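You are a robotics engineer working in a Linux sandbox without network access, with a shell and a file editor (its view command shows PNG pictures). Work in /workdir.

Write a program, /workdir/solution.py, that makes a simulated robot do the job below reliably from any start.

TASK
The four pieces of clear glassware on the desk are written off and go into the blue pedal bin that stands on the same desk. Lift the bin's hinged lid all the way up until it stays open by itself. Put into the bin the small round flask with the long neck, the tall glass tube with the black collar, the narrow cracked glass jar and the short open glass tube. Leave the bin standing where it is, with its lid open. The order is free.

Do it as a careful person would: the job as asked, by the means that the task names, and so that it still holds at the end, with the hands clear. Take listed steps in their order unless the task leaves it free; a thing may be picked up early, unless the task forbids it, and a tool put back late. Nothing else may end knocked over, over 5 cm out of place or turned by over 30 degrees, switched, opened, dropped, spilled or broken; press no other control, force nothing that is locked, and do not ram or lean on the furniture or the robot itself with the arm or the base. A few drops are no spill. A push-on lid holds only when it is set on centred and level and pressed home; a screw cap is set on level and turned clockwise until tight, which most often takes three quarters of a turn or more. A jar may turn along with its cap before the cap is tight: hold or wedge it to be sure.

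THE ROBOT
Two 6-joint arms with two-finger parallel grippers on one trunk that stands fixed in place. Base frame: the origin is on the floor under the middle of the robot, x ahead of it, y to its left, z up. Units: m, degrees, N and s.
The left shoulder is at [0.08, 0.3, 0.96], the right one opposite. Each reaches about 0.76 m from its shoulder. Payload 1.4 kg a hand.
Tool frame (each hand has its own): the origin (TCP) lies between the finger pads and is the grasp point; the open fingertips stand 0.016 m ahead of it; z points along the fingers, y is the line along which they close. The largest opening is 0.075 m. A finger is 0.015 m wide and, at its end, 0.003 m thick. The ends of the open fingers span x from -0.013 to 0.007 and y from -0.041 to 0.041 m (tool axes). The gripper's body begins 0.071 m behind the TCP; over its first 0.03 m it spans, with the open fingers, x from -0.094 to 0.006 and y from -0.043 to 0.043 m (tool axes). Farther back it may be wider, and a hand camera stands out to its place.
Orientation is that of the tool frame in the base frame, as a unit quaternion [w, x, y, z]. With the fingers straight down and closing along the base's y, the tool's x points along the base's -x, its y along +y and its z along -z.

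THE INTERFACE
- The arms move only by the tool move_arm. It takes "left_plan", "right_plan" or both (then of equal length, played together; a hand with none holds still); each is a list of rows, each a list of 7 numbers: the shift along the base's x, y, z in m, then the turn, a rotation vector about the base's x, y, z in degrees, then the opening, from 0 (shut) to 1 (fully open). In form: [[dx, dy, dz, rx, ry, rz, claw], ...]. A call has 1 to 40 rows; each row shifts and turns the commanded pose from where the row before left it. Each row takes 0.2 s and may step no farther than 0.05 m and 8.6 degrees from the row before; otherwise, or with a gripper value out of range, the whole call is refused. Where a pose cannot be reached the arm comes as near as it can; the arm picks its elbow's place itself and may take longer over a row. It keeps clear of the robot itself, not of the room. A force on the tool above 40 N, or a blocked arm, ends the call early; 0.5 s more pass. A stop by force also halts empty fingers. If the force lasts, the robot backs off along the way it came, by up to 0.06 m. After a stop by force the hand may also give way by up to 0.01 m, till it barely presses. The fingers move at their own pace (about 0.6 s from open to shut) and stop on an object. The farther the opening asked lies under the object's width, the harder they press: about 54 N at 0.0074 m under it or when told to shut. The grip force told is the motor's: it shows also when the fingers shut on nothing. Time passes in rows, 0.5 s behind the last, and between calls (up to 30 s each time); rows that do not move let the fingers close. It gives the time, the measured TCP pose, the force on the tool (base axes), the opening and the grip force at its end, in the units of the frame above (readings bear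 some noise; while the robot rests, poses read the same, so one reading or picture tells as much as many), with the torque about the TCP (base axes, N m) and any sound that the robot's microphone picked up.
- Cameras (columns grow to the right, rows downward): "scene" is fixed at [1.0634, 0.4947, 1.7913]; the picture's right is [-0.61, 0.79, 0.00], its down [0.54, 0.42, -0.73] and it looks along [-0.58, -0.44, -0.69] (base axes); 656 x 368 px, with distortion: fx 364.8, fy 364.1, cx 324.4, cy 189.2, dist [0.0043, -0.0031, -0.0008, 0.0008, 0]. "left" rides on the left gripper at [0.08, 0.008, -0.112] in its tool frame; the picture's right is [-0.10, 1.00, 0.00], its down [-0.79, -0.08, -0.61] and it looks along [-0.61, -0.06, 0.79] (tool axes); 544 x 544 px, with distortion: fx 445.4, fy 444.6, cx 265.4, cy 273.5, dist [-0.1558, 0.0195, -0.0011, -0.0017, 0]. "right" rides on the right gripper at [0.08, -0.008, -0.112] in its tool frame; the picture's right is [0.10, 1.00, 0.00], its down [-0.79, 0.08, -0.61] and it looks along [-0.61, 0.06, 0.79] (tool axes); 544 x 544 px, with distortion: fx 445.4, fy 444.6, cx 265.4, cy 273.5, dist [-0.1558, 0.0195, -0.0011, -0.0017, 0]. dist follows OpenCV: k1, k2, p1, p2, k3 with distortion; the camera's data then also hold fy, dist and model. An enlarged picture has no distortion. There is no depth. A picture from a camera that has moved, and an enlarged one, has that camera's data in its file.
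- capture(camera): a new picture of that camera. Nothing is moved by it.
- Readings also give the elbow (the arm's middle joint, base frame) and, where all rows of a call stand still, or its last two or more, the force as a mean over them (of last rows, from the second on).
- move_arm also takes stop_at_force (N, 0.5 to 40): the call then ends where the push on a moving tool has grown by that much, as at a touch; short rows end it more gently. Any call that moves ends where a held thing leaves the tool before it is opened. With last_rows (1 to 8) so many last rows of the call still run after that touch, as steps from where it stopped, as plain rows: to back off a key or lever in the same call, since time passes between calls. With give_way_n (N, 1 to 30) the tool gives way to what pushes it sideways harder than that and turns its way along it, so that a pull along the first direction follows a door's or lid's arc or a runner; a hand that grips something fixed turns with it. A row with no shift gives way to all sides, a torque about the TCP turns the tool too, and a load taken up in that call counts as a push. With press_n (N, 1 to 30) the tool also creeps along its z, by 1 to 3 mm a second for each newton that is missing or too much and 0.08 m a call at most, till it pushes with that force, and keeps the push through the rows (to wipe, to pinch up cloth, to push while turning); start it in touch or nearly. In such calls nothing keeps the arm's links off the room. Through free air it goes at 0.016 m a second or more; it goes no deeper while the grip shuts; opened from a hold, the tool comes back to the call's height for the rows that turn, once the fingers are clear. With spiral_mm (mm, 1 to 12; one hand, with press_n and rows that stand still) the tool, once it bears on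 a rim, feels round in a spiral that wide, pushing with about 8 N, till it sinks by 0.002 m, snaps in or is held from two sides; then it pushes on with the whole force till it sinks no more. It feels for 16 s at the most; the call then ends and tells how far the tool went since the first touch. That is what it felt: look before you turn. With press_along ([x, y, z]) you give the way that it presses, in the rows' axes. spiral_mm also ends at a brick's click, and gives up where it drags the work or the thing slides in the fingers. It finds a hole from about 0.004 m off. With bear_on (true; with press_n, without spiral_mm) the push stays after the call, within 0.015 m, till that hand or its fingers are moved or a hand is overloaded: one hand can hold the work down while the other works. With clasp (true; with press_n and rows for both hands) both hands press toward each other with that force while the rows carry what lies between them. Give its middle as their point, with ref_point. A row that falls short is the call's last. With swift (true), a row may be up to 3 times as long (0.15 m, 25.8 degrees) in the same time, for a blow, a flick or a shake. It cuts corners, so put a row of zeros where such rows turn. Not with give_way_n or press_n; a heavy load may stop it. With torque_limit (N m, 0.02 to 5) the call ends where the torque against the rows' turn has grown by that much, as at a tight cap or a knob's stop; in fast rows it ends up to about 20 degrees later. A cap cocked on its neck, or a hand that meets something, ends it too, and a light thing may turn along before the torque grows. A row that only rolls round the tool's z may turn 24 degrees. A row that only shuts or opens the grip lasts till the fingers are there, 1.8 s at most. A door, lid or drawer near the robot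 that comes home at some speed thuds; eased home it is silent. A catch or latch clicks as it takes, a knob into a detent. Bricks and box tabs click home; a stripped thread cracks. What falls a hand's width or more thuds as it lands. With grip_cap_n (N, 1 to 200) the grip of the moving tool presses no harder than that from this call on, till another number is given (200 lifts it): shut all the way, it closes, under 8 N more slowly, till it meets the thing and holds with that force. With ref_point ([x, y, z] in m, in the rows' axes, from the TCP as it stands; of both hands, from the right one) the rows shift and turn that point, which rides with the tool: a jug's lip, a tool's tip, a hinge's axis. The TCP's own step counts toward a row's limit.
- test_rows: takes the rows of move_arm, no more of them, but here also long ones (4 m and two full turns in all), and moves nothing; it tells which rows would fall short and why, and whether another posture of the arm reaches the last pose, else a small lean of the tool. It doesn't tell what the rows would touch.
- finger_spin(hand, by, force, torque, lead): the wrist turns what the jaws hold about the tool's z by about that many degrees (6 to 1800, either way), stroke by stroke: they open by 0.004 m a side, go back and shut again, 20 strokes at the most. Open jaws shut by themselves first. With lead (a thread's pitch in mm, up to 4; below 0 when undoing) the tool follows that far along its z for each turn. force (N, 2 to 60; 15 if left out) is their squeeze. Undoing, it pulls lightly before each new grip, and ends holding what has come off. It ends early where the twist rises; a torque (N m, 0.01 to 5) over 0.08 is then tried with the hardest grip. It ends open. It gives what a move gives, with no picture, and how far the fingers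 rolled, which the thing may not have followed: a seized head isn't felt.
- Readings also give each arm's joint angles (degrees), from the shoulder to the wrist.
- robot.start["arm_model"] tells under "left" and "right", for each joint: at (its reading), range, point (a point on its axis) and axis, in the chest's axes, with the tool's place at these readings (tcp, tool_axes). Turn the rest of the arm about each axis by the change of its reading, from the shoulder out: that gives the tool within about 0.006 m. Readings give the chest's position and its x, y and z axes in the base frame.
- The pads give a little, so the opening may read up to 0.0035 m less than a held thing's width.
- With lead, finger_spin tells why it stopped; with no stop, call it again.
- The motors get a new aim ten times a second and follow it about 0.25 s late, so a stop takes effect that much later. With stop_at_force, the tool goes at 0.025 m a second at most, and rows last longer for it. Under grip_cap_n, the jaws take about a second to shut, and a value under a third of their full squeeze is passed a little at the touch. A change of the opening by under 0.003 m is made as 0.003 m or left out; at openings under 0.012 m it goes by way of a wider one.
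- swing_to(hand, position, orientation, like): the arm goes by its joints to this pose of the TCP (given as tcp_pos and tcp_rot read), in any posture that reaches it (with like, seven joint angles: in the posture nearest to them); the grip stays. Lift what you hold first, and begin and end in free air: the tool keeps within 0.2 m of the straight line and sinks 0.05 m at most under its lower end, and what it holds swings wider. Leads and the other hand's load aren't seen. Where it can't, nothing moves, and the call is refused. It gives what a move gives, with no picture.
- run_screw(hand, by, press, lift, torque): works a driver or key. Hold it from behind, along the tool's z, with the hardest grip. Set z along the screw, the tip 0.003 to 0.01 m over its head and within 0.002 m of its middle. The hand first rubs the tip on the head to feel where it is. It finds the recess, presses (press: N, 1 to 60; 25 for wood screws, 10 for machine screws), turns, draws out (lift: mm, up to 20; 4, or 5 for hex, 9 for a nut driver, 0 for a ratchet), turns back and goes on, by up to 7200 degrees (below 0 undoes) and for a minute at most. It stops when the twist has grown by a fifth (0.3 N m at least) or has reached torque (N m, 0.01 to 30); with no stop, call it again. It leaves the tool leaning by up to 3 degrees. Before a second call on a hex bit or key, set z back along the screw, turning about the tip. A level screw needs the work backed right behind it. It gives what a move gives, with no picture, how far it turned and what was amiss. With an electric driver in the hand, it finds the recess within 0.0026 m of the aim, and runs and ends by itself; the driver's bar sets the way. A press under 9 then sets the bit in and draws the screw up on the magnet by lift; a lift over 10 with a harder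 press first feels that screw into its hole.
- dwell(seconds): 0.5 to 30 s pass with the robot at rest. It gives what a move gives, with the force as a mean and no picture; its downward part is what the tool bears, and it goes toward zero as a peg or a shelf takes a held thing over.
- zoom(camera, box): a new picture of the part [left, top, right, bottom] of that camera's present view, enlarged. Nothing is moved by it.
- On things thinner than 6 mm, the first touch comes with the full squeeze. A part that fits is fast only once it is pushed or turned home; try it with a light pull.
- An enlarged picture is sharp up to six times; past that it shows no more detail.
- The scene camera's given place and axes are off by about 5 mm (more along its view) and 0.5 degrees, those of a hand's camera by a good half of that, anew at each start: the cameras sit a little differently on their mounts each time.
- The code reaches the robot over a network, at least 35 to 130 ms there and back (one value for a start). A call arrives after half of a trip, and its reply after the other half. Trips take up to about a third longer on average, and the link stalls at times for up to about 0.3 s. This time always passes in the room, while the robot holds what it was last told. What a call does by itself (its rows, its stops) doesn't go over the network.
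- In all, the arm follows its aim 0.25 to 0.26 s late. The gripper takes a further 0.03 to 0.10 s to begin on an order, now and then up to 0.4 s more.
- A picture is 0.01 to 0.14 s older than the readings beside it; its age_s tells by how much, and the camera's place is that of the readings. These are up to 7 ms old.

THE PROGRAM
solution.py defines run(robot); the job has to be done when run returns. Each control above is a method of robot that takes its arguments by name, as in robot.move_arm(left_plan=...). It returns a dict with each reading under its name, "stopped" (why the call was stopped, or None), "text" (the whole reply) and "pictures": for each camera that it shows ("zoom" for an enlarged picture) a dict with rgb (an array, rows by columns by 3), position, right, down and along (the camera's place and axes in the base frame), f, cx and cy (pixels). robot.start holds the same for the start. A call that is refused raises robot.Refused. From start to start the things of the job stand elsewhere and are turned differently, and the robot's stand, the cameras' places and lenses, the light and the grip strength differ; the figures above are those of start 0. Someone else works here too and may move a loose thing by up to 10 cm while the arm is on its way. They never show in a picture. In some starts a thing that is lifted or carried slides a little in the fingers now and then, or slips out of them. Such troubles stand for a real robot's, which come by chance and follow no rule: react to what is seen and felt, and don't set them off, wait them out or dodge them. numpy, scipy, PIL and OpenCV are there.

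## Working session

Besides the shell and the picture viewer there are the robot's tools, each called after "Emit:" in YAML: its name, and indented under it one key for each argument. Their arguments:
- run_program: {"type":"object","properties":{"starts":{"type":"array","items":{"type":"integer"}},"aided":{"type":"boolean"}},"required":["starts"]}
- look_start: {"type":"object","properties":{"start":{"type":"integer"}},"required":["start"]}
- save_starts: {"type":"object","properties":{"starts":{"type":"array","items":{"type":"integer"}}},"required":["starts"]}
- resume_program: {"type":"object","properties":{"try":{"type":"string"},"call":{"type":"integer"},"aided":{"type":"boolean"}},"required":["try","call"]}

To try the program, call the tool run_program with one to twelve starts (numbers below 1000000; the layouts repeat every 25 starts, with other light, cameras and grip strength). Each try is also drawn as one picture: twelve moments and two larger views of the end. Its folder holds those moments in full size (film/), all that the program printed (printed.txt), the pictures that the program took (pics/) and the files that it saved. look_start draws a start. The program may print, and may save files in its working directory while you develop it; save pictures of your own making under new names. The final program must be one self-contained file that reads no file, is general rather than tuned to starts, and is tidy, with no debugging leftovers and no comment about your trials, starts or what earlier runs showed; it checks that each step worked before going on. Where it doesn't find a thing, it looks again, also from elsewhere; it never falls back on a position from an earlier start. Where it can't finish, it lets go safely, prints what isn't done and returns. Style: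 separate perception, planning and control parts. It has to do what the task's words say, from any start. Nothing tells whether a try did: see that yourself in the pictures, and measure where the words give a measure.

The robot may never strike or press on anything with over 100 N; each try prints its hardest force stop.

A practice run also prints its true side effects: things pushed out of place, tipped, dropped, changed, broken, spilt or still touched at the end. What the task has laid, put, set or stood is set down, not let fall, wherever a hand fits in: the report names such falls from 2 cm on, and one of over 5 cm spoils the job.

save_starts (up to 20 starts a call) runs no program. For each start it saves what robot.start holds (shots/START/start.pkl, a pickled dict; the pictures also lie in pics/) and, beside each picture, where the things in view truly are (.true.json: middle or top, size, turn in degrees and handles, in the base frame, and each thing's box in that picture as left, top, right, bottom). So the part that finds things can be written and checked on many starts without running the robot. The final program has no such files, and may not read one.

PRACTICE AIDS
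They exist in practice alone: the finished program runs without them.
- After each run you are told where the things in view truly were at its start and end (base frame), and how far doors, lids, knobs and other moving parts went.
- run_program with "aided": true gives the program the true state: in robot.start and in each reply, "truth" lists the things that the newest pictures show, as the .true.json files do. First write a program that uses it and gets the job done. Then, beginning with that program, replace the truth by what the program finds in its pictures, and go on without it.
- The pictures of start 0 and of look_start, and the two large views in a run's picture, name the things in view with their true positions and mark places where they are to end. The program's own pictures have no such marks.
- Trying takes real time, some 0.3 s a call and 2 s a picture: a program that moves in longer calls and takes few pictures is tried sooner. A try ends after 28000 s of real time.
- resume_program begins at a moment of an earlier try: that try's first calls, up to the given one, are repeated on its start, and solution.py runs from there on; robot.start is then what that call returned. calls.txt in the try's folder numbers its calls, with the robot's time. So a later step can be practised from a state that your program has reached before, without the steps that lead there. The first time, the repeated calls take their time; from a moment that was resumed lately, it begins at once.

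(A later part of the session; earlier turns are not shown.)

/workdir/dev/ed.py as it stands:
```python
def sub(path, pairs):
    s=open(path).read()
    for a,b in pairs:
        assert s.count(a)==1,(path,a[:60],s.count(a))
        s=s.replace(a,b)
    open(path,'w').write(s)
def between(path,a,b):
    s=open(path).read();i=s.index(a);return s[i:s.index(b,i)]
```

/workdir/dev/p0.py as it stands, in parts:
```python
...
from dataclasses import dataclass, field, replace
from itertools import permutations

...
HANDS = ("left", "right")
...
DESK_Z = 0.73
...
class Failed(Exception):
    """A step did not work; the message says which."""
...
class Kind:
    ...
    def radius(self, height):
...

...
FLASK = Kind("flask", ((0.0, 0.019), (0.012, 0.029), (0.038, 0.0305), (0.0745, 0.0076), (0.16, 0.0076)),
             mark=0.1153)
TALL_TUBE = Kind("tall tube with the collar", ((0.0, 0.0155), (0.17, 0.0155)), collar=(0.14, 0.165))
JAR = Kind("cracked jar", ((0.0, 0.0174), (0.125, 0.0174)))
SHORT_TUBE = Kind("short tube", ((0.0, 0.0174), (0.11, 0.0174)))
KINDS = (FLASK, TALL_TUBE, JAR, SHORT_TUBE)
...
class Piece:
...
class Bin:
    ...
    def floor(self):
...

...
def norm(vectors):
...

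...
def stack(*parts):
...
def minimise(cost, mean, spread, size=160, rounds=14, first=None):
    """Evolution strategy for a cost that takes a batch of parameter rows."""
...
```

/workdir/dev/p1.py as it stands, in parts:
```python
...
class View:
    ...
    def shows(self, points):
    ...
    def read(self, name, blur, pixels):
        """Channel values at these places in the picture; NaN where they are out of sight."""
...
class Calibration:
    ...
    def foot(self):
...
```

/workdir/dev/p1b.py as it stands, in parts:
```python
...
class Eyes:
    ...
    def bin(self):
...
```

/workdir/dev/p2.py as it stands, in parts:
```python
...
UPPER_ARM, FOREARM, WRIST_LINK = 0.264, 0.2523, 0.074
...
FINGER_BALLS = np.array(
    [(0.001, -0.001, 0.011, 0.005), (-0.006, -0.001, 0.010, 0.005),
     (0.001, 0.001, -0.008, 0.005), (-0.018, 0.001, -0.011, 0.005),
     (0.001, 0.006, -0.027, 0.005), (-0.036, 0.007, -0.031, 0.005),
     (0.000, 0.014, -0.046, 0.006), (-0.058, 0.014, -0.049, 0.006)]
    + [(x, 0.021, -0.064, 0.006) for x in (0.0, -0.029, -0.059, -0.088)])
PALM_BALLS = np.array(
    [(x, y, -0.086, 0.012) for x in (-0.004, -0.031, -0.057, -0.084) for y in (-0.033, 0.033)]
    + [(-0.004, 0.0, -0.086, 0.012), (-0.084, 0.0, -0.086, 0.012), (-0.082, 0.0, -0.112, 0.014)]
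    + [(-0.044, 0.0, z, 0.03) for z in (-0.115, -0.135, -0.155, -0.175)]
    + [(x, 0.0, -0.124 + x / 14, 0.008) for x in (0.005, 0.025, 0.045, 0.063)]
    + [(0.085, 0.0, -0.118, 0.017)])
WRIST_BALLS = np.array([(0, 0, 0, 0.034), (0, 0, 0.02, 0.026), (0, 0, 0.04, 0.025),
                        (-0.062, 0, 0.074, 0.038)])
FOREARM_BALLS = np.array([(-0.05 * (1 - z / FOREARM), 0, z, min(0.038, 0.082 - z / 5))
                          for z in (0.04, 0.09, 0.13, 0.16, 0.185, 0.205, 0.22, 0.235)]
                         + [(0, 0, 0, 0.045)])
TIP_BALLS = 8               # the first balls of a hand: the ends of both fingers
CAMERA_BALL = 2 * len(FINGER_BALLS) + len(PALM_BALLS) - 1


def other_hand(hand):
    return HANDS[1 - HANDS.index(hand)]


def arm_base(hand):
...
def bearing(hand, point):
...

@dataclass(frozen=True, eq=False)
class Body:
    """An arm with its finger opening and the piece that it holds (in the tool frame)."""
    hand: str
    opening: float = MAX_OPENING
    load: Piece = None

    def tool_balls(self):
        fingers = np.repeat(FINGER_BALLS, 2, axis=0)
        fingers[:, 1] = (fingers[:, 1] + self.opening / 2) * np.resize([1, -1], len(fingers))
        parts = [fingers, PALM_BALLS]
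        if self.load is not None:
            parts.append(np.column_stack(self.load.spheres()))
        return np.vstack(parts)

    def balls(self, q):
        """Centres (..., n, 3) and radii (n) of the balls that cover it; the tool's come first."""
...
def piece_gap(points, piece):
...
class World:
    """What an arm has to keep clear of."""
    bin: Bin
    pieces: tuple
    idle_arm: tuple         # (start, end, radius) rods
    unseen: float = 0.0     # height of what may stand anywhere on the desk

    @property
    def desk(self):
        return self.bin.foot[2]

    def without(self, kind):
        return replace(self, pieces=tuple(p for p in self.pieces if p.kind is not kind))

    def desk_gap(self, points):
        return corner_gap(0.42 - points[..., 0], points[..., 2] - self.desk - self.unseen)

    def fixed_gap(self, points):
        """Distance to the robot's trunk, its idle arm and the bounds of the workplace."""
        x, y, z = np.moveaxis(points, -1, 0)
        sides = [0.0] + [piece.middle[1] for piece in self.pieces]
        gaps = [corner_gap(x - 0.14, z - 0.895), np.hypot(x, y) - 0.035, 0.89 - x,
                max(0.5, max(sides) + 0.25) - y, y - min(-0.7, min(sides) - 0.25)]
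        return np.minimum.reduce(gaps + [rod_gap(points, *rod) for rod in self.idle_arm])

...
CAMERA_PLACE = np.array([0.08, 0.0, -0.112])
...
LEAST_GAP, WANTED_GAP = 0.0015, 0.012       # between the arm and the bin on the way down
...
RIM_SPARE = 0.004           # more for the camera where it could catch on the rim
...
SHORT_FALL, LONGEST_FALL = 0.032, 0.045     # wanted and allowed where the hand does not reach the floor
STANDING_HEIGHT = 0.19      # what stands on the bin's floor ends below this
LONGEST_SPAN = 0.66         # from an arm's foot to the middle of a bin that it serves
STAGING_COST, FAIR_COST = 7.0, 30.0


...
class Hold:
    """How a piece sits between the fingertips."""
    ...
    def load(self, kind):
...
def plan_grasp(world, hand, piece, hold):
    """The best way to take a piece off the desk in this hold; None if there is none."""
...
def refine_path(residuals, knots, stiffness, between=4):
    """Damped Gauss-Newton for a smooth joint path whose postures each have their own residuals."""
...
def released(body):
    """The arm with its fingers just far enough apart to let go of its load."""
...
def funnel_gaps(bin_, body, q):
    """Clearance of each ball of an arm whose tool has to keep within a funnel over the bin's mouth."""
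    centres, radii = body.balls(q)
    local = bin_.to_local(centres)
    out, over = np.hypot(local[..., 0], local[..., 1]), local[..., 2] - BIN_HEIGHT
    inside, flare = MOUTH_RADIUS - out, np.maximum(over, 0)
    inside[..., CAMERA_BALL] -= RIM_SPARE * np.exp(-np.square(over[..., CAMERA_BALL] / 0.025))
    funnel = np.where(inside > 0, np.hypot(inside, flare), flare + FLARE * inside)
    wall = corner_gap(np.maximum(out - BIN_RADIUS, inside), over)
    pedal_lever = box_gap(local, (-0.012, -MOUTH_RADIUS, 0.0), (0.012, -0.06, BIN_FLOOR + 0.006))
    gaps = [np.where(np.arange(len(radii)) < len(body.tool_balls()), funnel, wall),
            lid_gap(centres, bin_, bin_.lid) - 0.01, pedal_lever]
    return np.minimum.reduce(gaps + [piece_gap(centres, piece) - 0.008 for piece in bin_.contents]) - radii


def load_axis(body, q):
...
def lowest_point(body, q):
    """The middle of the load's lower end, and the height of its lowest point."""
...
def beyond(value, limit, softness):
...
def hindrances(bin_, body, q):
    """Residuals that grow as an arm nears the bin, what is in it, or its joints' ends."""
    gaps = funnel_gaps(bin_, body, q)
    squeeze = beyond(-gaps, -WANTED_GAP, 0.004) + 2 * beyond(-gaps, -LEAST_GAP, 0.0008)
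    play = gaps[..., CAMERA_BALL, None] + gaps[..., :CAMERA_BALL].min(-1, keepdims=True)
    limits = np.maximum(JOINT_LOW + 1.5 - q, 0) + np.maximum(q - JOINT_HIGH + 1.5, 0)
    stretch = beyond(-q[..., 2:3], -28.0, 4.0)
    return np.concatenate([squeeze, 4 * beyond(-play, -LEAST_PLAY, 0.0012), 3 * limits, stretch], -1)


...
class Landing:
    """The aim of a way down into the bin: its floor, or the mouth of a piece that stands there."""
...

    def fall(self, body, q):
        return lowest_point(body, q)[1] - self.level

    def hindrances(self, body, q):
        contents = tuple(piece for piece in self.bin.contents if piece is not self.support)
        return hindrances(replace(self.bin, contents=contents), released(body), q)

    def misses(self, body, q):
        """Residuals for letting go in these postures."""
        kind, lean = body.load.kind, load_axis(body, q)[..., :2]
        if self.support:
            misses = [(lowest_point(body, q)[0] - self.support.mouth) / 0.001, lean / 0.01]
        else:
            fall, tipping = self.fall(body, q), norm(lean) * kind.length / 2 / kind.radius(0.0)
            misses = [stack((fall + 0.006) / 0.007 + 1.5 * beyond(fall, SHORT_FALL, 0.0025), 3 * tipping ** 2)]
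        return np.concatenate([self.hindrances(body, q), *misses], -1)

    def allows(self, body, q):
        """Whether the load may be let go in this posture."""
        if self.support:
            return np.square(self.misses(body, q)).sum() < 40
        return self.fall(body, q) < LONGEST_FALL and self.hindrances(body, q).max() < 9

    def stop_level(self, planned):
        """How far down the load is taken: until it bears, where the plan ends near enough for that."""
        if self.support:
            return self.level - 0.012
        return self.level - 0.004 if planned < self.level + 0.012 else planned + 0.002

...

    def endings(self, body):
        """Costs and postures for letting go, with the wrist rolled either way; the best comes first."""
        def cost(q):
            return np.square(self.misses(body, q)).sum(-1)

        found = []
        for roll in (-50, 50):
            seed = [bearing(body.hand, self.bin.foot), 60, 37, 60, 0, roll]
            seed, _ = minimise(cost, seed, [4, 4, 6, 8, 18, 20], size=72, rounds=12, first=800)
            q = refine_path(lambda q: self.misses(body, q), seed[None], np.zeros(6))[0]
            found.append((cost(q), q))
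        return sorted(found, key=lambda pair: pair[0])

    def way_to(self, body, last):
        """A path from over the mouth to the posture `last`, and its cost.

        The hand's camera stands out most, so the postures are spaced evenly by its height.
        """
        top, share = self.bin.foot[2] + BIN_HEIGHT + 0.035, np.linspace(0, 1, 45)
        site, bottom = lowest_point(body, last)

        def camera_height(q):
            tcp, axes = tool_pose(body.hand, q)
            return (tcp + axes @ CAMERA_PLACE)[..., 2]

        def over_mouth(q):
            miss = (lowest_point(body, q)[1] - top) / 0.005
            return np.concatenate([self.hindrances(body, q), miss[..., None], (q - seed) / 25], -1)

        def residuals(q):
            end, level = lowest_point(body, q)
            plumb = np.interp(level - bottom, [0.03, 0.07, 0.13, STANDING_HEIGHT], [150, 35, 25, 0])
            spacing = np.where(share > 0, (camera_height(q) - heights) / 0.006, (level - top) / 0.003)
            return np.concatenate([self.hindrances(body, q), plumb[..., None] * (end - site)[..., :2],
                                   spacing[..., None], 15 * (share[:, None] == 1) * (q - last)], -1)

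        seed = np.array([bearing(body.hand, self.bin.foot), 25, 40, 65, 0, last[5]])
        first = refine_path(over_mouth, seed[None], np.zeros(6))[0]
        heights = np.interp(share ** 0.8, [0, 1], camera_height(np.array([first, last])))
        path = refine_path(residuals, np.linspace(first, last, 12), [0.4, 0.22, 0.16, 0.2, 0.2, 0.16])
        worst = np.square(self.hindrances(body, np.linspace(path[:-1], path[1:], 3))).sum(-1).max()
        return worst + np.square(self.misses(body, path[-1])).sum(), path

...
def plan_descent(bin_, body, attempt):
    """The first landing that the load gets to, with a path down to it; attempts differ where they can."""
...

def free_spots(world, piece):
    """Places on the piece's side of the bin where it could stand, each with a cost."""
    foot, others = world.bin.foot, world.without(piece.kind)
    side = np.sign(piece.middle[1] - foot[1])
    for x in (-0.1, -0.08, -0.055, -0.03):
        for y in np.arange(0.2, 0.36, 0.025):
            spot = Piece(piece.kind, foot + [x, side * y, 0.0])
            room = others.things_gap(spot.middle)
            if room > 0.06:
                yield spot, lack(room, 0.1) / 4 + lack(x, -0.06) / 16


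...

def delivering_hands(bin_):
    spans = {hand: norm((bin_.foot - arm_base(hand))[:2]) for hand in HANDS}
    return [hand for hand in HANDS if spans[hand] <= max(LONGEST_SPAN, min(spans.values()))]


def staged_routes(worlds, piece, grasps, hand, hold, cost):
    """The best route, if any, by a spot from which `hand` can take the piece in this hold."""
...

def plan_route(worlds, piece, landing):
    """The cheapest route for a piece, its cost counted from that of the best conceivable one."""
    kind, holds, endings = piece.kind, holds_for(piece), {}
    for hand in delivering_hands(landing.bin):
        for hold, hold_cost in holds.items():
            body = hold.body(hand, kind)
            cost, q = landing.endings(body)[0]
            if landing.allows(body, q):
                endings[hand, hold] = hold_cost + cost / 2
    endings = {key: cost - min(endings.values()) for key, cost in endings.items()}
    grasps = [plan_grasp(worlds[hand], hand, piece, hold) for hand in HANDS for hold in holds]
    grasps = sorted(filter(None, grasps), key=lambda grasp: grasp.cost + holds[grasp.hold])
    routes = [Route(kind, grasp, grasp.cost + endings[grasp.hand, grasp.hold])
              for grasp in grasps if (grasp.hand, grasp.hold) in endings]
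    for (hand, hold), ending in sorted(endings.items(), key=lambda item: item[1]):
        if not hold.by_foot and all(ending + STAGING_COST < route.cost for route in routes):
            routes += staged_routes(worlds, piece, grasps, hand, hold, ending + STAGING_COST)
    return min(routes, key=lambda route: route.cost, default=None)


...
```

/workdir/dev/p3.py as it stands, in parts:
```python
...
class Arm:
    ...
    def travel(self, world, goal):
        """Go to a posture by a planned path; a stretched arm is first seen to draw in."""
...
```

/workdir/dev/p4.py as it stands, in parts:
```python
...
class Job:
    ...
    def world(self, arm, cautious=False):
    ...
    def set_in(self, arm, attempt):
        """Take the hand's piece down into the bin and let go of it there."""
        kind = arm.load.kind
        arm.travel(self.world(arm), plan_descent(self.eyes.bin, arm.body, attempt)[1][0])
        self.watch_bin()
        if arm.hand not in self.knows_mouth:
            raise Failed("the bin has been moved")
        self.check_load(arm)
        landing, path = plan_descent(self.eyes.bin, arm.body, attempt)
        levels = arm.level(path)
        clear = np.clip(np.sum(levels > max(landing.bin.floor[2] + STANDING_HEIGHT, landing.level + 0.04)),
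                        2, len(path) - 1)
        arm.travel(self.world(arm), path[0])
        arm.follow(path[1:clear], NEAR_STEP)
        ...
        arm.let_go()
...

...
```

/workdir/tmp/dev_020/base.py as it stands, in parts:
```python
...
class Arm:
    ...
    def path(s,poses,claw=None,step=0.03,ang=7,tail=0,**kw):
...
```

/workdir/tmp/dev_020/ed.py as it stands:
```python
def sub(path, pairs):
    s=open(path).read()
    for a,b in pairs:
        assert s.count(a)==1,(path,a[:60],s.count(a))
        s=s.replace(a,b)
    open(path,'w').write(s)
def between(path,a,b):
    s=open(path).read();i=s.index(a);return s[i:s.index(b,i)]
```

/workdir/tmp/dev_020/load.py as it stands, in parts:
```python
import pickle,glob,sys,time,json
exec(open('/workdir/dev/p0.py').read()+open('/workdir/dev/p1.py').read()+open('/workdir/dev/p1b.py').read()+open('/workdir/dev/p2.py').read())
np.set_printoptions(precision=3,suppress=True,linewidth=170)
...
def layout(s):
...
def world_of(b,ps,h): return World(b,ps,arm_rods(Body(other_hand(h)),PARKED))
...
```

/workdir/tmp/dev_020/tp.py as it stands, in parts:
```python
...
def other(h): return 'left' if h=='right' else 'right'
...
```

```bash
cd /workdir; cat > dev/e.py <<'E'
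from ed import *
P='dev/p2.py'
sub(P,[
(between(P,"PALM_BALLS = np.array(","\n\ndef other_hand"),
'''PALM_BALLS = np.array(
    [(x, y, -0.086, 0.012) for x in (-0.004, -0.031, -0.057, -0.084) for y in (-0.033, 0.033)]
    + [(-0.004, 0.0, -0.086, 0.012), (-0.084, 0.0, -0.086, 0.012), (-0.082, 0.0, -0.112, 0.014)]
    + [(-0.044, 0.0, z, 0.03) for z in (-0.115, -0.135, -0.155, -0.175)]
    + [(x, x / 10, -0.124 + x / 14, 0.008) for x in (0.005, 0.025, 0.045, 0.063)])
# The left hand's camera is a cube; the right hand is the left one's mirror image.
CAMERA_MIDDLE = np.array([0.0871, 0.0087, -0.1213])
CAMERA_AXES = np.array([(-0.1, 1.0, 0.0), (-0.79, -0.08, -0.61), (-0.61, -0.06, 0.79)])
CAMERA_BALLS = np.array([(*CAMERA_MIDDLE + np.dot(corner, CAMERA_AXES), 0.003)
                         for corner in product((-0.0083, 0.0083), repeat=3)] + [(*CAMERA_MIDDLE, 0.013)])
WRIST_BALLS = np.array([(0, 0, 0, 0.034), (0, 0, 0.02, 0.029), (0, 0, 0.04, 0.0295),
                        (-0.062, 0, 0.074, 0.038)])
FOREARM_BALLS = np.array([(-0.05 * (1 - z / FOREARM), 0, z, radius) for z, radius in (
    (0.04, 0.038), (0.09, 0.038), (0.13, 0.038), (0.16, 0.038), (0.185, 0.039), (0.205, 0.042),
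    (0.22, 0.044), (0.235, 0.038))] + [(0, 0, 0, 0.045)])
TIP_BALLS = 8               # the first balls of a hand: the ends of both fingers
HAND_BALLS = 2 * len(FINGER_BALLS) + len(PALM_BALLS)
CAMERA = slice(HAND_BALLS, HAND_BALLS + len(CAMERA_BALLS))
'''),
("        parts = [fingers, PALM_BALLS]\n",
 "        parts = [fingers, np.vstack([PALM_BALLS, CAMERA_BALLS]) * [1, 1 if self.hand == \"left\" else -1, 1, 1]]\n"),
("    inside[..., CAMERA_BALL] -= RIM_SPARE * np.exp(-np.square(over[..., CAMERA_BALL] / 0.025))\n",
 "    inside[..., CAMERA] -= RIM_SPARE * np.exp(-np.square(over[..., CAMERA] / 0.02))\n"),
('''    squeeze = beyond(-gaps, -WANTED_GAP, 0.004) + 2 * beyond(-gaps, -LEAST_GAP, 0.0008)
    play = gaps[..., CAMERA_BALL, None] + gaps[..., :CAMERA_BALL].min(-1, keepdims=True)
''','''    camera = gaps[..., CAMERA].min(-1, keepdims=True)
    play = camera + gaps[..., :HAND_BALLS].min(-1, keepdims=True)
    gaps = np.concatenate([camera, np.delete(gaps, CAMERA, -1)], -1)
    squeeze = beyond(-gaps, -WANTED_GAP, 0.004) + 2 * beyond(-gaps, -LEAST_GAP, 0.0008)
'''),
("            return (tcp + axes @ CAMERA_PLACE)[..., 2]\n","            return (tcp + axes @ body.tool_balls()[CAMERA][-1, :3])[..., 2]\n"),
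("(camera_height(q) - heights) / 0.006,","(camera_height(q) - heights) / 0.0015,"),
])
sub('dev/p0.py',[("from itertools import permutations","from itertools import permutations, product")])
E
PYTHONPATH=dev python3 dev/e.py
cat > dev/t.py <<'E'
exec(open('/workdir/dev/load.py').read())
def info(L,body,path):
    D=np.linspace(path[:-1],path[1:],4,axis=1).reshape(-1,6);rb=released(body)
    G=funnel_gaps(L.bin,rb,D);cen,_=rb.balls(path);h=cen[:,CAMERA][:,-1,2]
    cam=G[:,CAMERA].min(1);pl=(cam+G[:,:HAND_BALLS].min(1)).min();n=len(rb.tool_balls());q=path[-1]
    return 'h%3.0f cam%3.0f hand%3.0f load%3.0f arm%3.0f play%3.0f jump%3.0f r%4.0f..%4.0f q2 %2.0f'%(L.fall(body,q)*1e3,cam.min()*1e3,G[:,:HAND_BALLS].min()*1e3,G[:,CAMERA.stop:n].min()*1e3,G[:,n:].min()*1e3,pl*1e3,np.abs(np.diff(h)).max()*1e3,path[0,5],q[5],path[:,2].min())
if __name__=='__main__':
  x,y,hand,kind=float(sys.argv[1]),float(sys.argv[2]),sys.argv[3],KINDS[int(sys.argv[4])]
  L=Landing(Bin(np.array([x,y,DESK_Z]),lid=94))
  for sl in (44,52,62,75):
    body=Hold(sl,float(sys.argv[5])).body(hand,kind)
    for c,last in L.endings(body):
        t0=time.time();w,path=L.way_to(body,last);print(sl,'end %4.0f way %4.0f'%(c,w),info(L,body,path),'%.1fs'%(time.time()-t0))
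E
export OPENBLAS_NUM_THREADS=1; (python3 dev/t.py .59 .05 left 3 .007 > /tmp/a; python3 dev/t.py .59 .05 left 0 .018 >> /tmp/a)& python3 dev/t.py .64 .05 left 2 .001; python3 dev/t.py .64 .05 left 0 .018; wait; cat /tmp/a
```

```text
44 end  611 way  766 h 57 cam  2 hand  9 load  6 arm -0 play 11 jump 10 r  42..  30 q2 23 0.3s
44 end  664 way 1559 h 59 cam -7 hand  9 load -1 arm  0 play  6 jump 18 r -30.. -28 q2 23 0.2s
52 end  600 way  750 h 57 cam  2 hand 10 load 11 arm -0 play 12 jump  9 r  72..  28 q2 23 0.3s
52 end  649 way  807 h 58 cam  1 hand  9 load  1 arm  0 play 10 jump  9 r -31.. -30 q2 23 0.3s
62 end  623 way  771 h 57 cam  2 hand 12 load 14 arm  0 play 14 jump  9 r  39..  24 q2 23 0.3s
62 end  676 way  832 h 59 cam  2 hand 12 load 10 arm  0 play 13 jump  9 r -31.. -28 q2 23 0.3s
75 end  800 way  957 h 62 cam  2 hand 12 load 19 arm  0 play 15 jump  9 r  56..  21 q2 23 0.3s
75 end  830 way  968 h 63 cam  2 hand 14 load 19 arm  1 play 17 jump  9 r  51..  10 q2 23 0.2s
44 end  208 way  308 h 42 cam  1 hand  7 load  1 arm  1 play  8 jump 10 r  30..  28 q2 24 0.4s
44 end  241 way 3704 h 43 cam-14 hand  7 load -6 arm  1 play -4 jump 32 r -25.. -24 q2 22 0.3s
52 end  196 way  252 h 42 cam  3 hand  9 load  8 arm  1 play 11 jump 10 r  39..  29 q2 24 0.3s
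52 end  220 way 1256 h 43 cam -8 hand 10 load -0 arm  1 play  7 jump 15 r -25.. -25 q2 24 0.3s
62 end  209 way  272 h 43 cam  3 hand 13 load 14 arm  1 play 16 jump  9 r  58..  20 q2 24 0.3s
62 end  237 way  308 h 44 cam  2 hand 13 load  4 arm  1 play 15 jump 10 r -26.. -26 q2 24 0.2s
75 end  337 way  411 h 47 cam  3 hand 13 load 18 arm  1 play 17 jump  9 r  51..  17 q2 24 0.2s
75 end  343 way  415 h 47 cam  2 hand 15 load 17 arm  2 play 18 jump  9 r  39..   7 q2 24 0.4s
44 end  179 way  222 h 42 cam  3 hand  6 load 16 arm  2 play  9 jump 10 r  77..  51 q2 30 0.3s
44 end  205 way  251 h 43 cam  3 hand  7 load  6 arm  2 play  9 jump  9 r -57.. -54 q2 28 0.4s
52 end  201 way  244 h 43 cam  3 hand  7 load 18 arm  2 play 10 jump  9 r  69..  43 q2 31 0.3s
52 end  227 way  274 h 44 cam  3 hand  7 load 11 arm  2 play  9 jump  9 r -60.. -55 q2 30 0.3s
62 end  259 way  306 h 45 cam  3 hand  7 load 18 arm  2 play 10 jump 10 r  69..  44 q2 31 0.3s
62 end  298 way  348 h 47 cam  3 hand  7 load 17 arm  2 play 10 jump  9 r -60.. -51 q2 31 0.3s
75 end  474 way  531 h 52 cam  3 hand  6 load 18 arm  2 play 10 jump 10 r  69..  49 q2 32 0.3s
75 end  527 way  588 h 54 cam  3 hand  7 load 21 arm  2 play 10 jump  9 r -62.. -54 q2 33 0.2s
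44 end   18 way  314 h 15 cam -3 hand  9 load  1 arm  2 play  8 jump 13 r -42.. -43 q2 24 0.3s
44 end   18 way   25 h 16 cam  7 hand 11 load 12 arm  7 play 18 jump 10 r  58..  28 q2 29 0.5s
52 end   20 way   45 h 17 cam  1 hand 10 load  4 arm  6 play 13 jump 10 r -43.. -44 q2 25 0.4s
52 end   21 way   27 h 18 cam  8 hand 13 load 11 arm  7 play 21 jump 10 r  63..  27 q2 31 0.3s
62 end   29 way   37 h 22 cam  8 hand 10 load 12 arm  5 play 17 jump 10 r -48.. -52 q2 31 0.3s
62 end   31 way   41 h 21 cam  8 hand  8 load 10 arm  6 play 16 jump 10 r  63..  41 q2 30 0.2s
75 end   77 way   94 h 30 cam  6 hand  8 load 15 arm  4 play 14 jump 11 r -57.. -56 q2 33 0.4s
75 end   92 way  112 h 29 cam 12 hand  6 load 15 arm  3 play 24 jump 11 r  45..  50 q2 32 0.2s
```

```bash
cd /workdir; for d in runs/02[0-9]_start* runs/03[0-3]_start*; do [ -f $d/printed.txt ] && echo "$(basename $d): $(grep -E "^ROUTE|load open|slipped|STOP" $d/printed.txt | sed -E 's/ROUTE ([a-z]+)[a-z ]* (left|right) ([0-9.]+) ([0-9.]+) (None|\[).*/| \1 \4/; s/.*over (-?[0-9]+) slant.*/\1/; s/.*slipped.*/SLIP/; s/.*STOP.*/S/' | tr '\n' ' ')"; done | cut -c1-420
```

```text
020_start53: | tall 0.007 5 5 S | cracked 0.007 7 7 7 S 
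020_start54: | short 0.007 4 4 S | cracked 0.007 11 10 | flask 0.018 31 31 | tall 0.007 -26 -8 | tall 0.007 -3 4 | tall 0.018 17 -18 
020_start60: | tall 0.032 | tall 0.032 | cracked 0.007 5 5 | short 0.007 7 7 8 2 -0 -1 | short 0.007 5 4 0 1 S 1 | flask 0.007 S | flask 0.007 | flask 0.007 | flask 0.007 | flask 0.007 | flask 0.007 | flask 0.007 | flask 0.007 | flask 0.007 | flask 0.007 
020_start61: | flask 0.032 33 41 | tall 0.032 33 37 | short 0.032 31 30 | short 0.007 10 11 | cracked 0.032 34 35 | cracked 0.007 -28 -11 | cracked 0.007 4 4 
021_start3: 
022_start54: 
023_start54: 
024_start54: 
025_start28: | short 0.032 31 32 | short 0.001 -4 -5 | cracked 0.007 8 7 | flask 0.007 5 6 | tall 0.007 3 5 
025_start29: | short 0.007 4 4 S 3 | cracked 0.007 13 11 12 S S 10 12 S 12 11 | flask 0.007 6 5 | tall 0.032 30 31 | tall 0.032 34 34 
026_start29: 
027_start29: 
028_start29: 
029_start29: 
030_start29: 
031_start0: | short 0.007 4 5 | cracked 0.007 S SLIP | cracked 0.007 6 4 | flask 0.018 24 21 | tall 0.032 7 6 | tall 0.018 17 16 
031_start10: | flask 0.032 30 31 | flask 0.001 -1 -1 | tall 0.032 32 32 | tall 0.007 11 10 | short 0.018 18 16 | cracked 0.032 35 34 
032_start0: 
032_start10: 
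032_start28: 
032_start29: 
033_start10: | cracked 0.001 0 -1 0 3 -0 -0 | flask 0.032 31 32 | flask 0.007 10 11 11 | flask 0.001 4 3 | tall 0.032 32 33 | tall 0.001 -1 -1 | short 0.007 10 8 
033_start3: | short 0.001 3 3 -5 -8 | cracked 0.007 6 4 S -7 | flask 0.007 9 9 8 9 8 | flask 0.007 S SLIP | flask 0.007 7 6 -1 S SLIP | tall 0.007 3 5 
```

```bash
cd /workdir; cat > dev/e.py <<'E'
from ed import *
P='dev/p2.py'
sub(P,[
("STAGING_COST, FAIR_COST = 7.0, 30.0\n",
'''OVERHANG_COSTS = {0.001: 100.0, 0.007: 45.0, 0.013: 15.0, 0.022: 3.0, 0.032: 0.0}
WIDE_MOUTH_COST, NARROW_MOUTH_COST = 35.0, 120.0    # of standing a piece on another one
STAGING_COST, FAIR_DETOUR = 7.0, 30.0
'''),
('''    def fall(self, body, q):
        return lowest''','''    @property
    def cost(self):
        return self.support and (NARROW_MOUTH_COST if self.support.kind is FLASK else WIDE_MOUTH_COST) or 0.0

    @property
    def surroundings(self):
        return replace(self.bin, contents=tuple(p for p in self.bin.contents if p is not self.support))

    def fall(self, body, q):
        return lowest'''),
('''        contents = tuple(piece for piece in self.bin.contents if piece is not self.support)
        return hindrances(replace(self.bin, contents=contents), released(body), q)
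''','''        return hindrances(self.surroundings, released(body), q)
'''),
(between(P,"    def allows(self, body, q):","    def stop_level"),
'''    def allows(self, body, q):
        """Whether the load may be let go in this posture."""
        if self.hindrances(body, q).max() > 9:
            return False
        if self.support:
            return norm(lowest_point(body, q)[0] - self.support.mouth) < 0.003
        return self.fall(body, q) < LONGEST_FALL

'''),
(between(P,"    def endings(self, body):","    def way_to"),
'''    def endings(self, body):
        """Costs and postures in which the load may be let go, with the wrist rolled either way."""
        def cost(q):
            return np.square(self.misses(body, q)).sum(-1) / 2 + self.cost

        found = []
        for roll in (-50, 50):
            seed = [bearing(body.hand, self.bin.foot), 60, 37, 60, 0, roll]
            seed, _ = minimise(cost, seed, [4, 4, 6, 8, 18, 20], size=72, rounds=10, first=600)
            q = refine_path(lambda q: self.misses(body, q), seed[None], np.zeros(6))[0]
            if self.allows(body, q):
                found.append((cost(q), q))
        return found

'''),
('''        """A path from over the mouth to the posture `last`, and its cost.
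''','''        """A path from over the mouth to the posture `last`.
'''),
(between(P,"        path = refine_path(residuals, np.linspace(first","def free_spots"),
'''        return refine_path(residuals, np.linspace(first, last, 12), [0.4, 0.22, 0.16, 0.2, 0.2, 0.16])

    def descents(self, body, endings):
        """The clear ways down to these endings."""
        for cost, last in endings:
            path = self.way_to(body, last)
            passed = np.linspace(path[:-1], path[1:], 4)
            clear = funnel_gaps(self.surroundings, released(body), passed).min() > -0.001
            if clear and self.allows(body, path[-1]):
                yield Descent(self, path, cost + np.square(self.hindrances(body, passed)).sum(-1).max() / 2)


Descent = namedtuple("Descent", "landing path cost")


def landings(bin_):
    """The bin's floor, and the mouths of the pieces that stand on it with nothing on them."""
    def free(piece):
        return all(other is piece or norm((other.foot - piece.mouth) * [1, 1, 2]) > 0.03 for other in bin_.contents)

    return [Landing(bin_)] + [Landing(bin_, piece) for piece in bin_.contents
                              if piece.axis[2] > 0.995 and piece.foot[2] < bin_.floor[2] + 0.03 and free(piece)]


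def plan_descents(bin_, body):
    """The ways to set the load down in the bin, from the best."""
    found = [descent for landing in landings(bin_) for descent in landing.descents(body, landing.endings(body))]
    if not found:
        raise Failed(f"the {body.load.kind.name} would stay too high over the bin's floor")
    return sorted(found, key=lambda descent: descent.cost)


def holds_for(piece):
    """The holds worth trying, each with a cost for how little of the piece it covers or shows."""
    ends = (False,) if piece.upright or piece.kind is FLASK else (False, True)
    return {Hold(slant, overhang, by_foot): cost + (slant > 70) for slant in (44.0, 52.0, 62.0, 75.0)
            for by_foot in ends for overhang, cost in OVERHANG_COSTS.items()}


'''),
(between(P,"@dataclass(frozen=True, eq=False)\nclass Route:","def delivering_hands"),
'''@dataclass(frozen=True, eq=False)
class Route:
    kind: Kind
    grasp: Grasp
    cost: float
    spot: Piece = None      # where the piece is first stood, to be taken anew from there
    least: float = 0.0      # the cost if the piece could be taken in the best hold without trouble


'''),
])
s=open(P).read();s=s[:s.index("def plan_route(")]+'''def deliveries(piece, places):
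    """Ways into the bin as (least cost, hand, hold, landing, endings), from the most promising."""
    found = []
    for landing, (hold, cost) in product(places, holds_for(piece).items()):
        for hand in delivering_hands(landing.bin):
            if not landing.support or hold.overhang > 0.02:
                endings = [(cost + own, q) for own, q in landing.endings(hold.body(hand, piece.kind))]
                if endings:
                    found.append((min(own for own, _ in endings), hand, hold, landing, endings))
    return sorted(found, key=lambda delivery: delivery[0])


def plan_route(worlds, piece, places):
    """The cheapest route for a piece to one of these landings; None if there is none."""
    holds, routes, least = holds_for(piece), [], np.inf
    grasps = [plan_grasp(worlds[hand], hand, piece, hold) for hand in HANDS for hold in holds]
    grasps = sorted(filter(None, grasps), key=lambda grasp: grasp.cost + holds[grasp.hold])
    for bound, hand, hold, landing, endings in deliveries(piece, places):
        if any(route.cost < bound for route in routes):
            break
        descents = list(landing.descents(hold.body(hand, piece.kind), endings))
        if descents:
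            cost = min(descent.cost for descent in descents)
            least = min(least, cost)
            routes += [Route(piece.kind, grasp, cost + grasp.cost)
                       for grasp in grasps if (grasp.hand, grasp.hold) == (hand, hold)]
            if not hold.by_foot and all(cost + STAGING_COST < route.cost for route in routes):
                routes += staged_routes(worlds, piece, grasps, hand, hold, cost + STAGING_COST)
    return min((replace(route, least=least) for route in routes), key=lambda route: route.cost, default=None)


def next_route(worlds):
    """The route to take next; None if no piece can be set down in the bin.

    The short pieces go first, to the sites where the hand gets deepest. If they would stay too
    high over the floor even there, they go last, on to pieces that stand in the bin.
    """
    places = landings(worlds["left"].bin)
    pieces = sorted(worlds["left"].pieces, key=lambda piece: piece.kind.length)
    routes = []
    for piece in pieces:
        route = plan_route(worlds, piece, places[:1])
        if route and (piece.kind is not SHORT_TUBE or route.least < 2 * WIDE_MOUTH_COST):
            if route.cost < route.least + FAIR_DETOUR:
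                return route
            routes.append(route)
    if routes:
        return min(routes, key=lambda route: route.cost - route.least)
    return next(filter(None, (plan_route(worlds, piece, places) for piece in reversed(pieces))), None)


'''
open(P,'w').write(s.rstrip('\n')+'\n')
sub('dev/p4.py',[
("        arm.travel(self.world(arm), plan_descent(self.eyes.bin, arm.body, attempt)[1][0])\n",
 "        arm.travel(self.world(arm), plan_descents(self.eyes.bin, arm.body)[0].path[0])\n"),
("        landing, path = plan_descent(self.eyes.bin, arm.body, attempt)\n",
 "        descents = plan_descents(self.eyes.bin, arm.body)\n        landing, path, _ = descents[attempt % len(descents)]\n"),
])
E
PYTHONPATH=dev python3 dev/e.py
cat > dev/seq.py <<'E'
exec(open('/workdir/dev/load.py').read())
def show(L,body,path):
    D=np.linspace(path[:-1],path[1:],4,axis=1).reshape(-1,6);rb=released(body);q=path[-1]
    G=funnel_gaps(replace(L.bin,contents=()),rb,D);cam=G[:,CAMERA].min(1);pl=(cam+G[:,:HAND_BALLS].min(1)).min();n=len(rb.tool_balls())
    cen,rad=rb.balls(D);gp=min([(piece_gap(cen,p)-rad).min() for p in L.surroundings.contents],default=.099);s=(lowest_point(body,q)[0]-L.bin.foot)*1e3
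    return '%sh%3.0f t%2.0f cam%3.0f hand%3.0f load%3.0f arm%3.0f play%3.0f cont%3.0f r%4.0f..%4.0f q2 %2.0f (%3.0f %3.0f)'%('ON '+L.support.kind.name[:2]+' ' if L.support else '',L.fall(body,q)*1e3,np.degrees(np.arcsin(norm(load_axis(body,q)[:2]))),cam.min()*1e3,G[:,:HAND_BALLS].min()*1e3,G[:,CAMERA.stop:n].min()*1e3,G[:,n:].min()*1e3,pl*1e3,gp*1e3,path[0,5],q[5],path[:,2].min(),*s[:2])
if __name__=='__main__':
  for s in map(int,sys.argv[1:]):
    b,ps=layout(s);b=replace(b,lid=94);ps={p.kind:p for p in ps};t0=time.time();out=[]
    for _ in range(9):
        if not ps: break
        r=next_route({h:world_of(b,tuple(ps.values()),h) for h in HANDS})
        if r is None: out.append('   NONE');break
        tag='%s %s %2.0f/%2.0f c%3.0f/%3.0f '%(r.kind.name[:2],r.grasp.hand[0],r.grasp.hold.slant,r.grasp.hold.overhang*1e3,r.cost,r.least)
        if r.spot: ps[r.kind]=r.spot;out.append('   '+tag+'stage');continue
        body=r.grasp.hold.body(r.grasp.hand,r.kind)
        try: L,path,c=plan_descents(b,body)[0]
        except Failed as e: out.append('   '+tag+str(e));break
        out.append('   '+tag+show(L,body,path));del ps[r.kind]
        b=replace(b,contents=b.contents+(Piece(r.kind,np.array([*lowest_point(body,path[-1])[0][:2],L.level])),))
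    print(s,b.foot[:2].round(2),'%.0fs'%(time.time()-t0));print('\n'.join(out),flush=True)
E
export OPENBLAS_NUM_THREADS=1; python3 dev/seq.py 10 3 > /tmp/a & python3 dev/seq.py 4 1 0; wait; cat /tmp/a
```

```text
4 [0.59 0.05] 80s
   cr l 44/13 c 66/ 66 h 34 t11 cam  4 hand  6 load 15 arm  3 play 10 cont 99 r  75..  52 q2 29 ( 19 -43)
   fl l 62/22 c 26/ 25 h 24 t11 cam  7 hand  9 load 12 arm  5 play 15 cont 38 r -50.. -53 q2 31 ( 24  40)
   ta r 52/32 c 27/ 19 stage
   ta l 52/22 c 20/ 20 h 15 t 5 cam  6 hand  6 load 11 arm  7 play 13 cont 15 r  41..  43 q2 28 (-36 -67)
   NONE
1 [0.59 0.1 ] 21s
   sh l 44/13 c 69/ 69 h 34 t12 cam  4 hand  6 load 17 arm  3 play 10 cont 99 r  73..  50 q2 31 ( 16 -30)
   cr l 44/13 c 41/ 41 h 26 t 9 cam  4 hand  7 load  9 arm  5 play 12 cont 23 r -59.. -55 q2 29 ( 40  23)
   fl l 62/22 c 22/ 21 h 19 t11 cam  6 hand  8 load  6 arm  6 play 18 cont 13 r  75..  58 q2 29 (-49 -48)
   ta l 44/32 c 16/ 16 h 21 t 5 cam 11 hand 10 load 14 arm  6 play 26 cont 20 r  51..  15 q2 32 ( 74 -21)
0 [0.59 0.15] 33s
   sh l 44/13 c 43/ 42 h 26 t12 cam  5 hand  7 load 19 arm  4 play 12 cont 99 r  79..  56 q2 33 ( 10 -32)
   cr l 44/22 c 25/ 25 h 24 t10 cam  6 hand  7 load 12 arm  5 play 14 cont 26 r -58.. -59 q2 31 ( 32  24)
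   fl r 62/32 c 26/ 19 stage
   fl l 44/22 c 20/ 20 h 11 t 9 cam  6 hand  6 load  6 arm  9 play 14 cont 14 r  37..  38 q2 35 ( 75 -20)
   ta r 52/32 c 16/  9 stage
   ta l 52/22 c  9/  9 h  5 t 5 cam  9 hand  9 load 13 arm 10 play 20 cont 21 r  88..  66 q2 31 (-41 -66)
10 [0.64 0.05] 65s
   fl r 62/32 c105/ 96 stage
   fl l 52/ 7 c 95/ 95 h 34 t10 cam  3 hand  9 load  7 arm  2 play 12 cont 99 r  42..  29 q2 24 ( 35 -49)
   ta r 62/32 c 79/ 71 stage
   ta l 62/13 c 69/ 69 h 34 t 8 cam  3 hand 13 load  7 arm  2 play 16 cont 19 r -23.. -21 q2 24 ( 46  17)
   cr l 75/22 c 48/ 48 ON ta h  0 t 1 cam  3 hand 11 load 24 arm 23 play 14 cont 45 r -38.. -19 q2 31 ( 47  18)
   NONE
3 [0.59 0.  ] 63s
   cr l 44/ 7 c150/148 h 41 t11 cam  3 hand  7 load 11 arm  2 play  9 cont 99 r  75..  42 q2 29 ( 24 -55)
   fl r 44/22 c 29/ 29 h 26 t 8 cam  3 hand  7 load  8 arm  5 play 12 cont 67 r -50.. -39 q2 27 ( 16  64)
   ta r 52/22 c 25/ 25 h 25 t 7 cam  5 hand 13 load 10 arm  5 play 18 cont 23 r  74..  26 q2 29 ( 55  -0)
   sh l 62/32 c 43/ 43 ON ta h -0 t 0 cam  3 hand 19 load 16 arm 19 play 25 cont 52 r -49.. -19 q2 33 ( 57  -0)
```

```bash
cd /workdir; cat > dev/t.py <<'E'
exec(open('/workdir/dev/load.py').read())
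x,y=float(sys.argv[1]),float(sys.argv[2]);b=Bin(np.array([x,y,DESK_Z]),lid=94)
for sup in (JAR,TALL_TUBE):
  print(x,y,sup.name)
  for sy in (75,50,25,0,-25,-50,-75):
    row=''
    for sx in (-50,-25,0,25,50,75):
        if np.hypot(sx,sy)>95: row+='       ';continue
        L=Landing(b,Piece(sup,b.floor+[sx/1e3,sy/1e3,0]));best=(999,0)
        for sl in (30,44,62,75):
            body=Hold(sl,.027).body('left',SHORT_TUBE)
            for d in L.descents(body,L.endings(body)): best=min(best,(d.cost-L.cost,sl))
        row+='%4.0f/%2d'%best if best[0]<999 else '    -  '
    print('%4d'%sy,row,flush=True)
E
export OPENBLAS_NUM_THREADS=1; python3 dev/t.py .59 .05 > /tmp/a & python3 dev/t.py .64 .05; wait; cat /tmp/a
```

```text
0.64 0.05 cracked jar
  75     -      -      -      -      -         
  50     -      -      -      -    20/62    -  
  25     -      -      -      -      -    12/62
   0     -      -      -      -      -    13/62
 -25     -      -      -      -    21/62  21/62
 -50     -      -      -    25/62  12/62    -  
 -75     -      -    13/62  11/62    -         
0.64 0.05 tall tube with the collar
  75     -      -      -      -      -         
  50     -      -      -      -    15/75    -  
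  25     -      -      -      -      -     7/62
   0     -      -      -      -      -    11/75
 -25     -      -      -      -     8/62  14/75
 -50     -      -      -      -     4/62    -  
 -75     -      -     8/62   4/62    -         
0.59 0.05 cracked jar
  75     -      -      -    10/62    -         
  50     -      -      -      -     1/62    -  
  25     -      -      -      -    10/62   2/62
   0     -      -      -      -      -     2/62
 -25     -      -      -      -    21/62   5/62
 -50     -      -      -    29/62  10/62  28/62
 -75     -    42/62  16/62   9/62  25/62       
0.59 0.05 tall tube with the collar
  75     -      -      -    17/75    -         
  50     -      -      -      -     2/62    -  
  25     -      -      -      -     9/62   1/62
   0     -      -      -      -      -     0/62
 -25     -      -      -      -     7/62   1/62
 -50     -      -      -      -     0/62  18/62
 -75     -    37/62   8/62   1/62  18/62       
```

```bash
cd /workdir; cat > dev/e.py <<'E'
from ed import *
P='dev/p2.py'
sub(P,[
(between(P,"        kind, lean = body.load.kind, load_axis","        return np.concatenate([self.hindrances(body, q), *misses], -1)"),
'''        kind, lean = body.load.kind, load_axis(body, q)[..., :2]
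        end, level = lowest_point(body, q)
        if self.support:
            misses = [(end - self.support.mouth) / 0.001, lean / 0.01]
        else:
            fall, inward = level - self.level, SITE_RADIUS - norm((end - self.bin.foot)[..., :2])
            misses = [stack((fall + 0.006) / 0.007 + 1.5 * beyond(fall, SHORT_FALL, 0.0025), beyond(inward, 0, 0.003)),
                      lean * 3 * kind.length / kind.radius(0.0)]
'''),
("STANDING_HEIGHT = 0.19 ","SITE_RADIUS = 0.062         # nearer the bin's middle, no other piece can be stood on a piece\nSTANDING_HEIGHT = 0.19 "),
("for slant in (44.0, 52.0, 62.0, 75.0)","for slant in (34.0, 42.0, 51.0, 61.0, 74.0)"),
])
E
PYTHONPATH=dev python3 dev/e.py
export OPENBLAS_NUM_THREADS=1; python3 dev/seq.py 10 3 13 > /tmp/a & python3 dev/seq.py 4 1 0 5; wait; cat /tmp/a
```

```text
4 [0.59 0.05] 160s
   cr l 34/13 c 74/ 74 h 34 t10 cam  3 hand  7 load 10 arm  3 play 10 cont 99 r  57..  45 q2 29 ( 23 -61)
   fl l 51/22 c 34/ 28 h 23 t 3 cam  2 hand  9 load  4 arm  5 play 13 cont 45 r -44.. -44 q2 25 ( 44  47)
   ta r 42/32 c 31/ 23 stage
   ta l 51/22 c 23/ 23 h 24 t 2 cam  2 hand 21 load  5 arm  5 play 32 cont 20 r  -3..  -3 q2 29 ( 60 -20)
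   sh l 61/32 c 36/ 36 ON ta h -0 t 0 cam  9 hand 25 load 17 arm 22 play 36 cont 46 r -15..  -6 q2 35 ( 60 -20)
1 [0.59 0.1 ] 83s
   cr l 34/13 c 42/ 42 h 26 t 4 cam  6 hand  7 load 12 arm  5 play 12 cont 99 r  66..  41 q2 30 ( 16 -60)
   fl l 61/22 c 25/ 17 h 23 t 7 cam 10 hand 11 load 13 arm  5 play 21 cont 67 r -60.. -66 q2 32 ( 15  63)
   ta l 51/22 c 15/ 14 h 17 t 3 cam  7 hand 16 load 11 arm  6 play 24 cont 22 r -40.. -30 q2 31 ( 64  11)
   sh l 51/32 c 43/ 36 ON ta h  0 t 0 cam 10 hand 19 load 15 arm 21 play 30 cont 48 r -49.. -20 q2 32 ( 64  11)
0 [0.59 0.15] 70s
   sh l 34/13 c 46/ 46 h 28 t 3 cam  7 hand  5 load 13 arm  4 play 13 cont 99 r  77..  60 q2 32 (  3 -59)
   cr l 34/22 c 29/ 28 h 25 t 3 cam  3 hand  6 load  8 arm  5 play 13 cont 70 r -56.. -53 q2 29 ( 43  43)
   fl r 61/32 c 19/ 11 stage
   fl l 42/32 c 15/ 11 h 17 t 3 cam  9 hand  8 load 14 arm  7 play 20 cont 19 r  37..  19 q2 32 ( 60 -22)
   ta r 61/32 c 39/ 32 stage
   ta l 61/22 c 31/ 31 h 15 t 4 cam  2 hand  7 load 12 arm  6 play 10 cont 11 r  81..  82 q2 24 (-52 -58)
5 [0.59 0.05] 134s
   cr l 42/13 c 74/ 74 h 35 t 6 cam  4 hand  6 load 13 arm  3 play 10 cont 99 r  74..  49 q2 30 (  7 -57)
   fl l 61/22 c 34/ 29 h 28 t 7 cam  6 hand  8 load 11 arm  4 play 14 cont 61 r -54.. -52 q2 30 ( 25  58)
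   ta r 61/32 c 26/ 19 stage
   ta l 51/22 c 22/ 20 h 23 t 2 cam  3 hand 20 load  4 arm  5 play 32 cont 23 r -15.. -14 q2 27 ( 62  -3)
   sh l 61/32 c 37/ 37 ON ta h  0 t 0 cam  8 hand 20 load 18 arm 20 play 35 cont 48 r -50.. -16 q2 35 ( 63  -3)
10 [0.64 0.05] 105s
   fl r 61/32 c112/103 stage
   fl l 51/ 7 c103/102 h 34 t 7 cam  3 hand  8 load  5 arm  2 play 11 cont 99 r  45..  27 q2 24 ( 29 -61)
   ta r 61/32 c 84/ 77 stage
   ta l 61/13 c 77/ 77 h 35 t 6 cam  3 hand 10 load  6 arm  2 play 14 cont 46 r -23.. -21 q2 24 ( 51  31)
   cr l 74/22 c 41/ 41 ON ta h  0 t 0 cam  9 hand 13 load 21 arm 25 play 22 cont 70 r -41.. -20 q2 32 ( 51  31)
   sh l 61/32 c126/126 ON fl h  0 t 0 cam  5 hand 19 load 19 arm 21 play 28 cont 17 r  66..  10 q2 31 ( 29 -61)
3 [0.59 0.  ] 103s
   cr l 42/ 7 c157/157 h 41 t11 cam  3 hand  7 load 10 arm  2 play  9 cont 99 r  75..  42 q2 28 ( 20 -62)
   fl r 51/22 c 33/ 33 h 28 t 3 cam  5 hand  7 load 11 arm  4 play 12 cont 60 r -70.. -38 q2 27 (-11  62)
   ta r 51/22 c 28/ 28 h 27 t 3 cam  5 hand 12 load 10 arm  5 play 17 cont 22 r  66..  27 q2 30 ( 64 -21)
   sh l 61/32 c 36/ 36 ON ta h  0 t 0 cam 12 hand 21 load 15 arm 19 play 41 cont 50 r -13.. -10 q2 34 ( 64 -21)
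13 [0.64 0.05] 106s
   fl r 42/32 c111/101 stage
   fl l 51/ 7 c102/101 h 34 t 7 cam  3 hand  8 load  5 arm  2 play 12 cont 99 r  30..  25 q2 24 ( 30 -61)
   ta r 61/32 c 85/ 77 stage
   ta l 61/13 c 76/ 76 h 35 t 5 cam  3 hand 14 load  6 arm  2 play 17 cont 42 r -18.. -17 q2 24 ( 53  27)
   cr l 74/22 c 41/ 41 ON ta h  0 t 0 cam  9 hand 13 load 21 arm 24 play 22 cont 67 r -39.. -19 q2 32 ( 53  27)
   sh l 61/32 c126/126 ON fl h  0 t 0 cam  5 hand 19 load 18 arm 23 play 28 cont 17 r  65..   9 q2 31 ( 30 -61)
```

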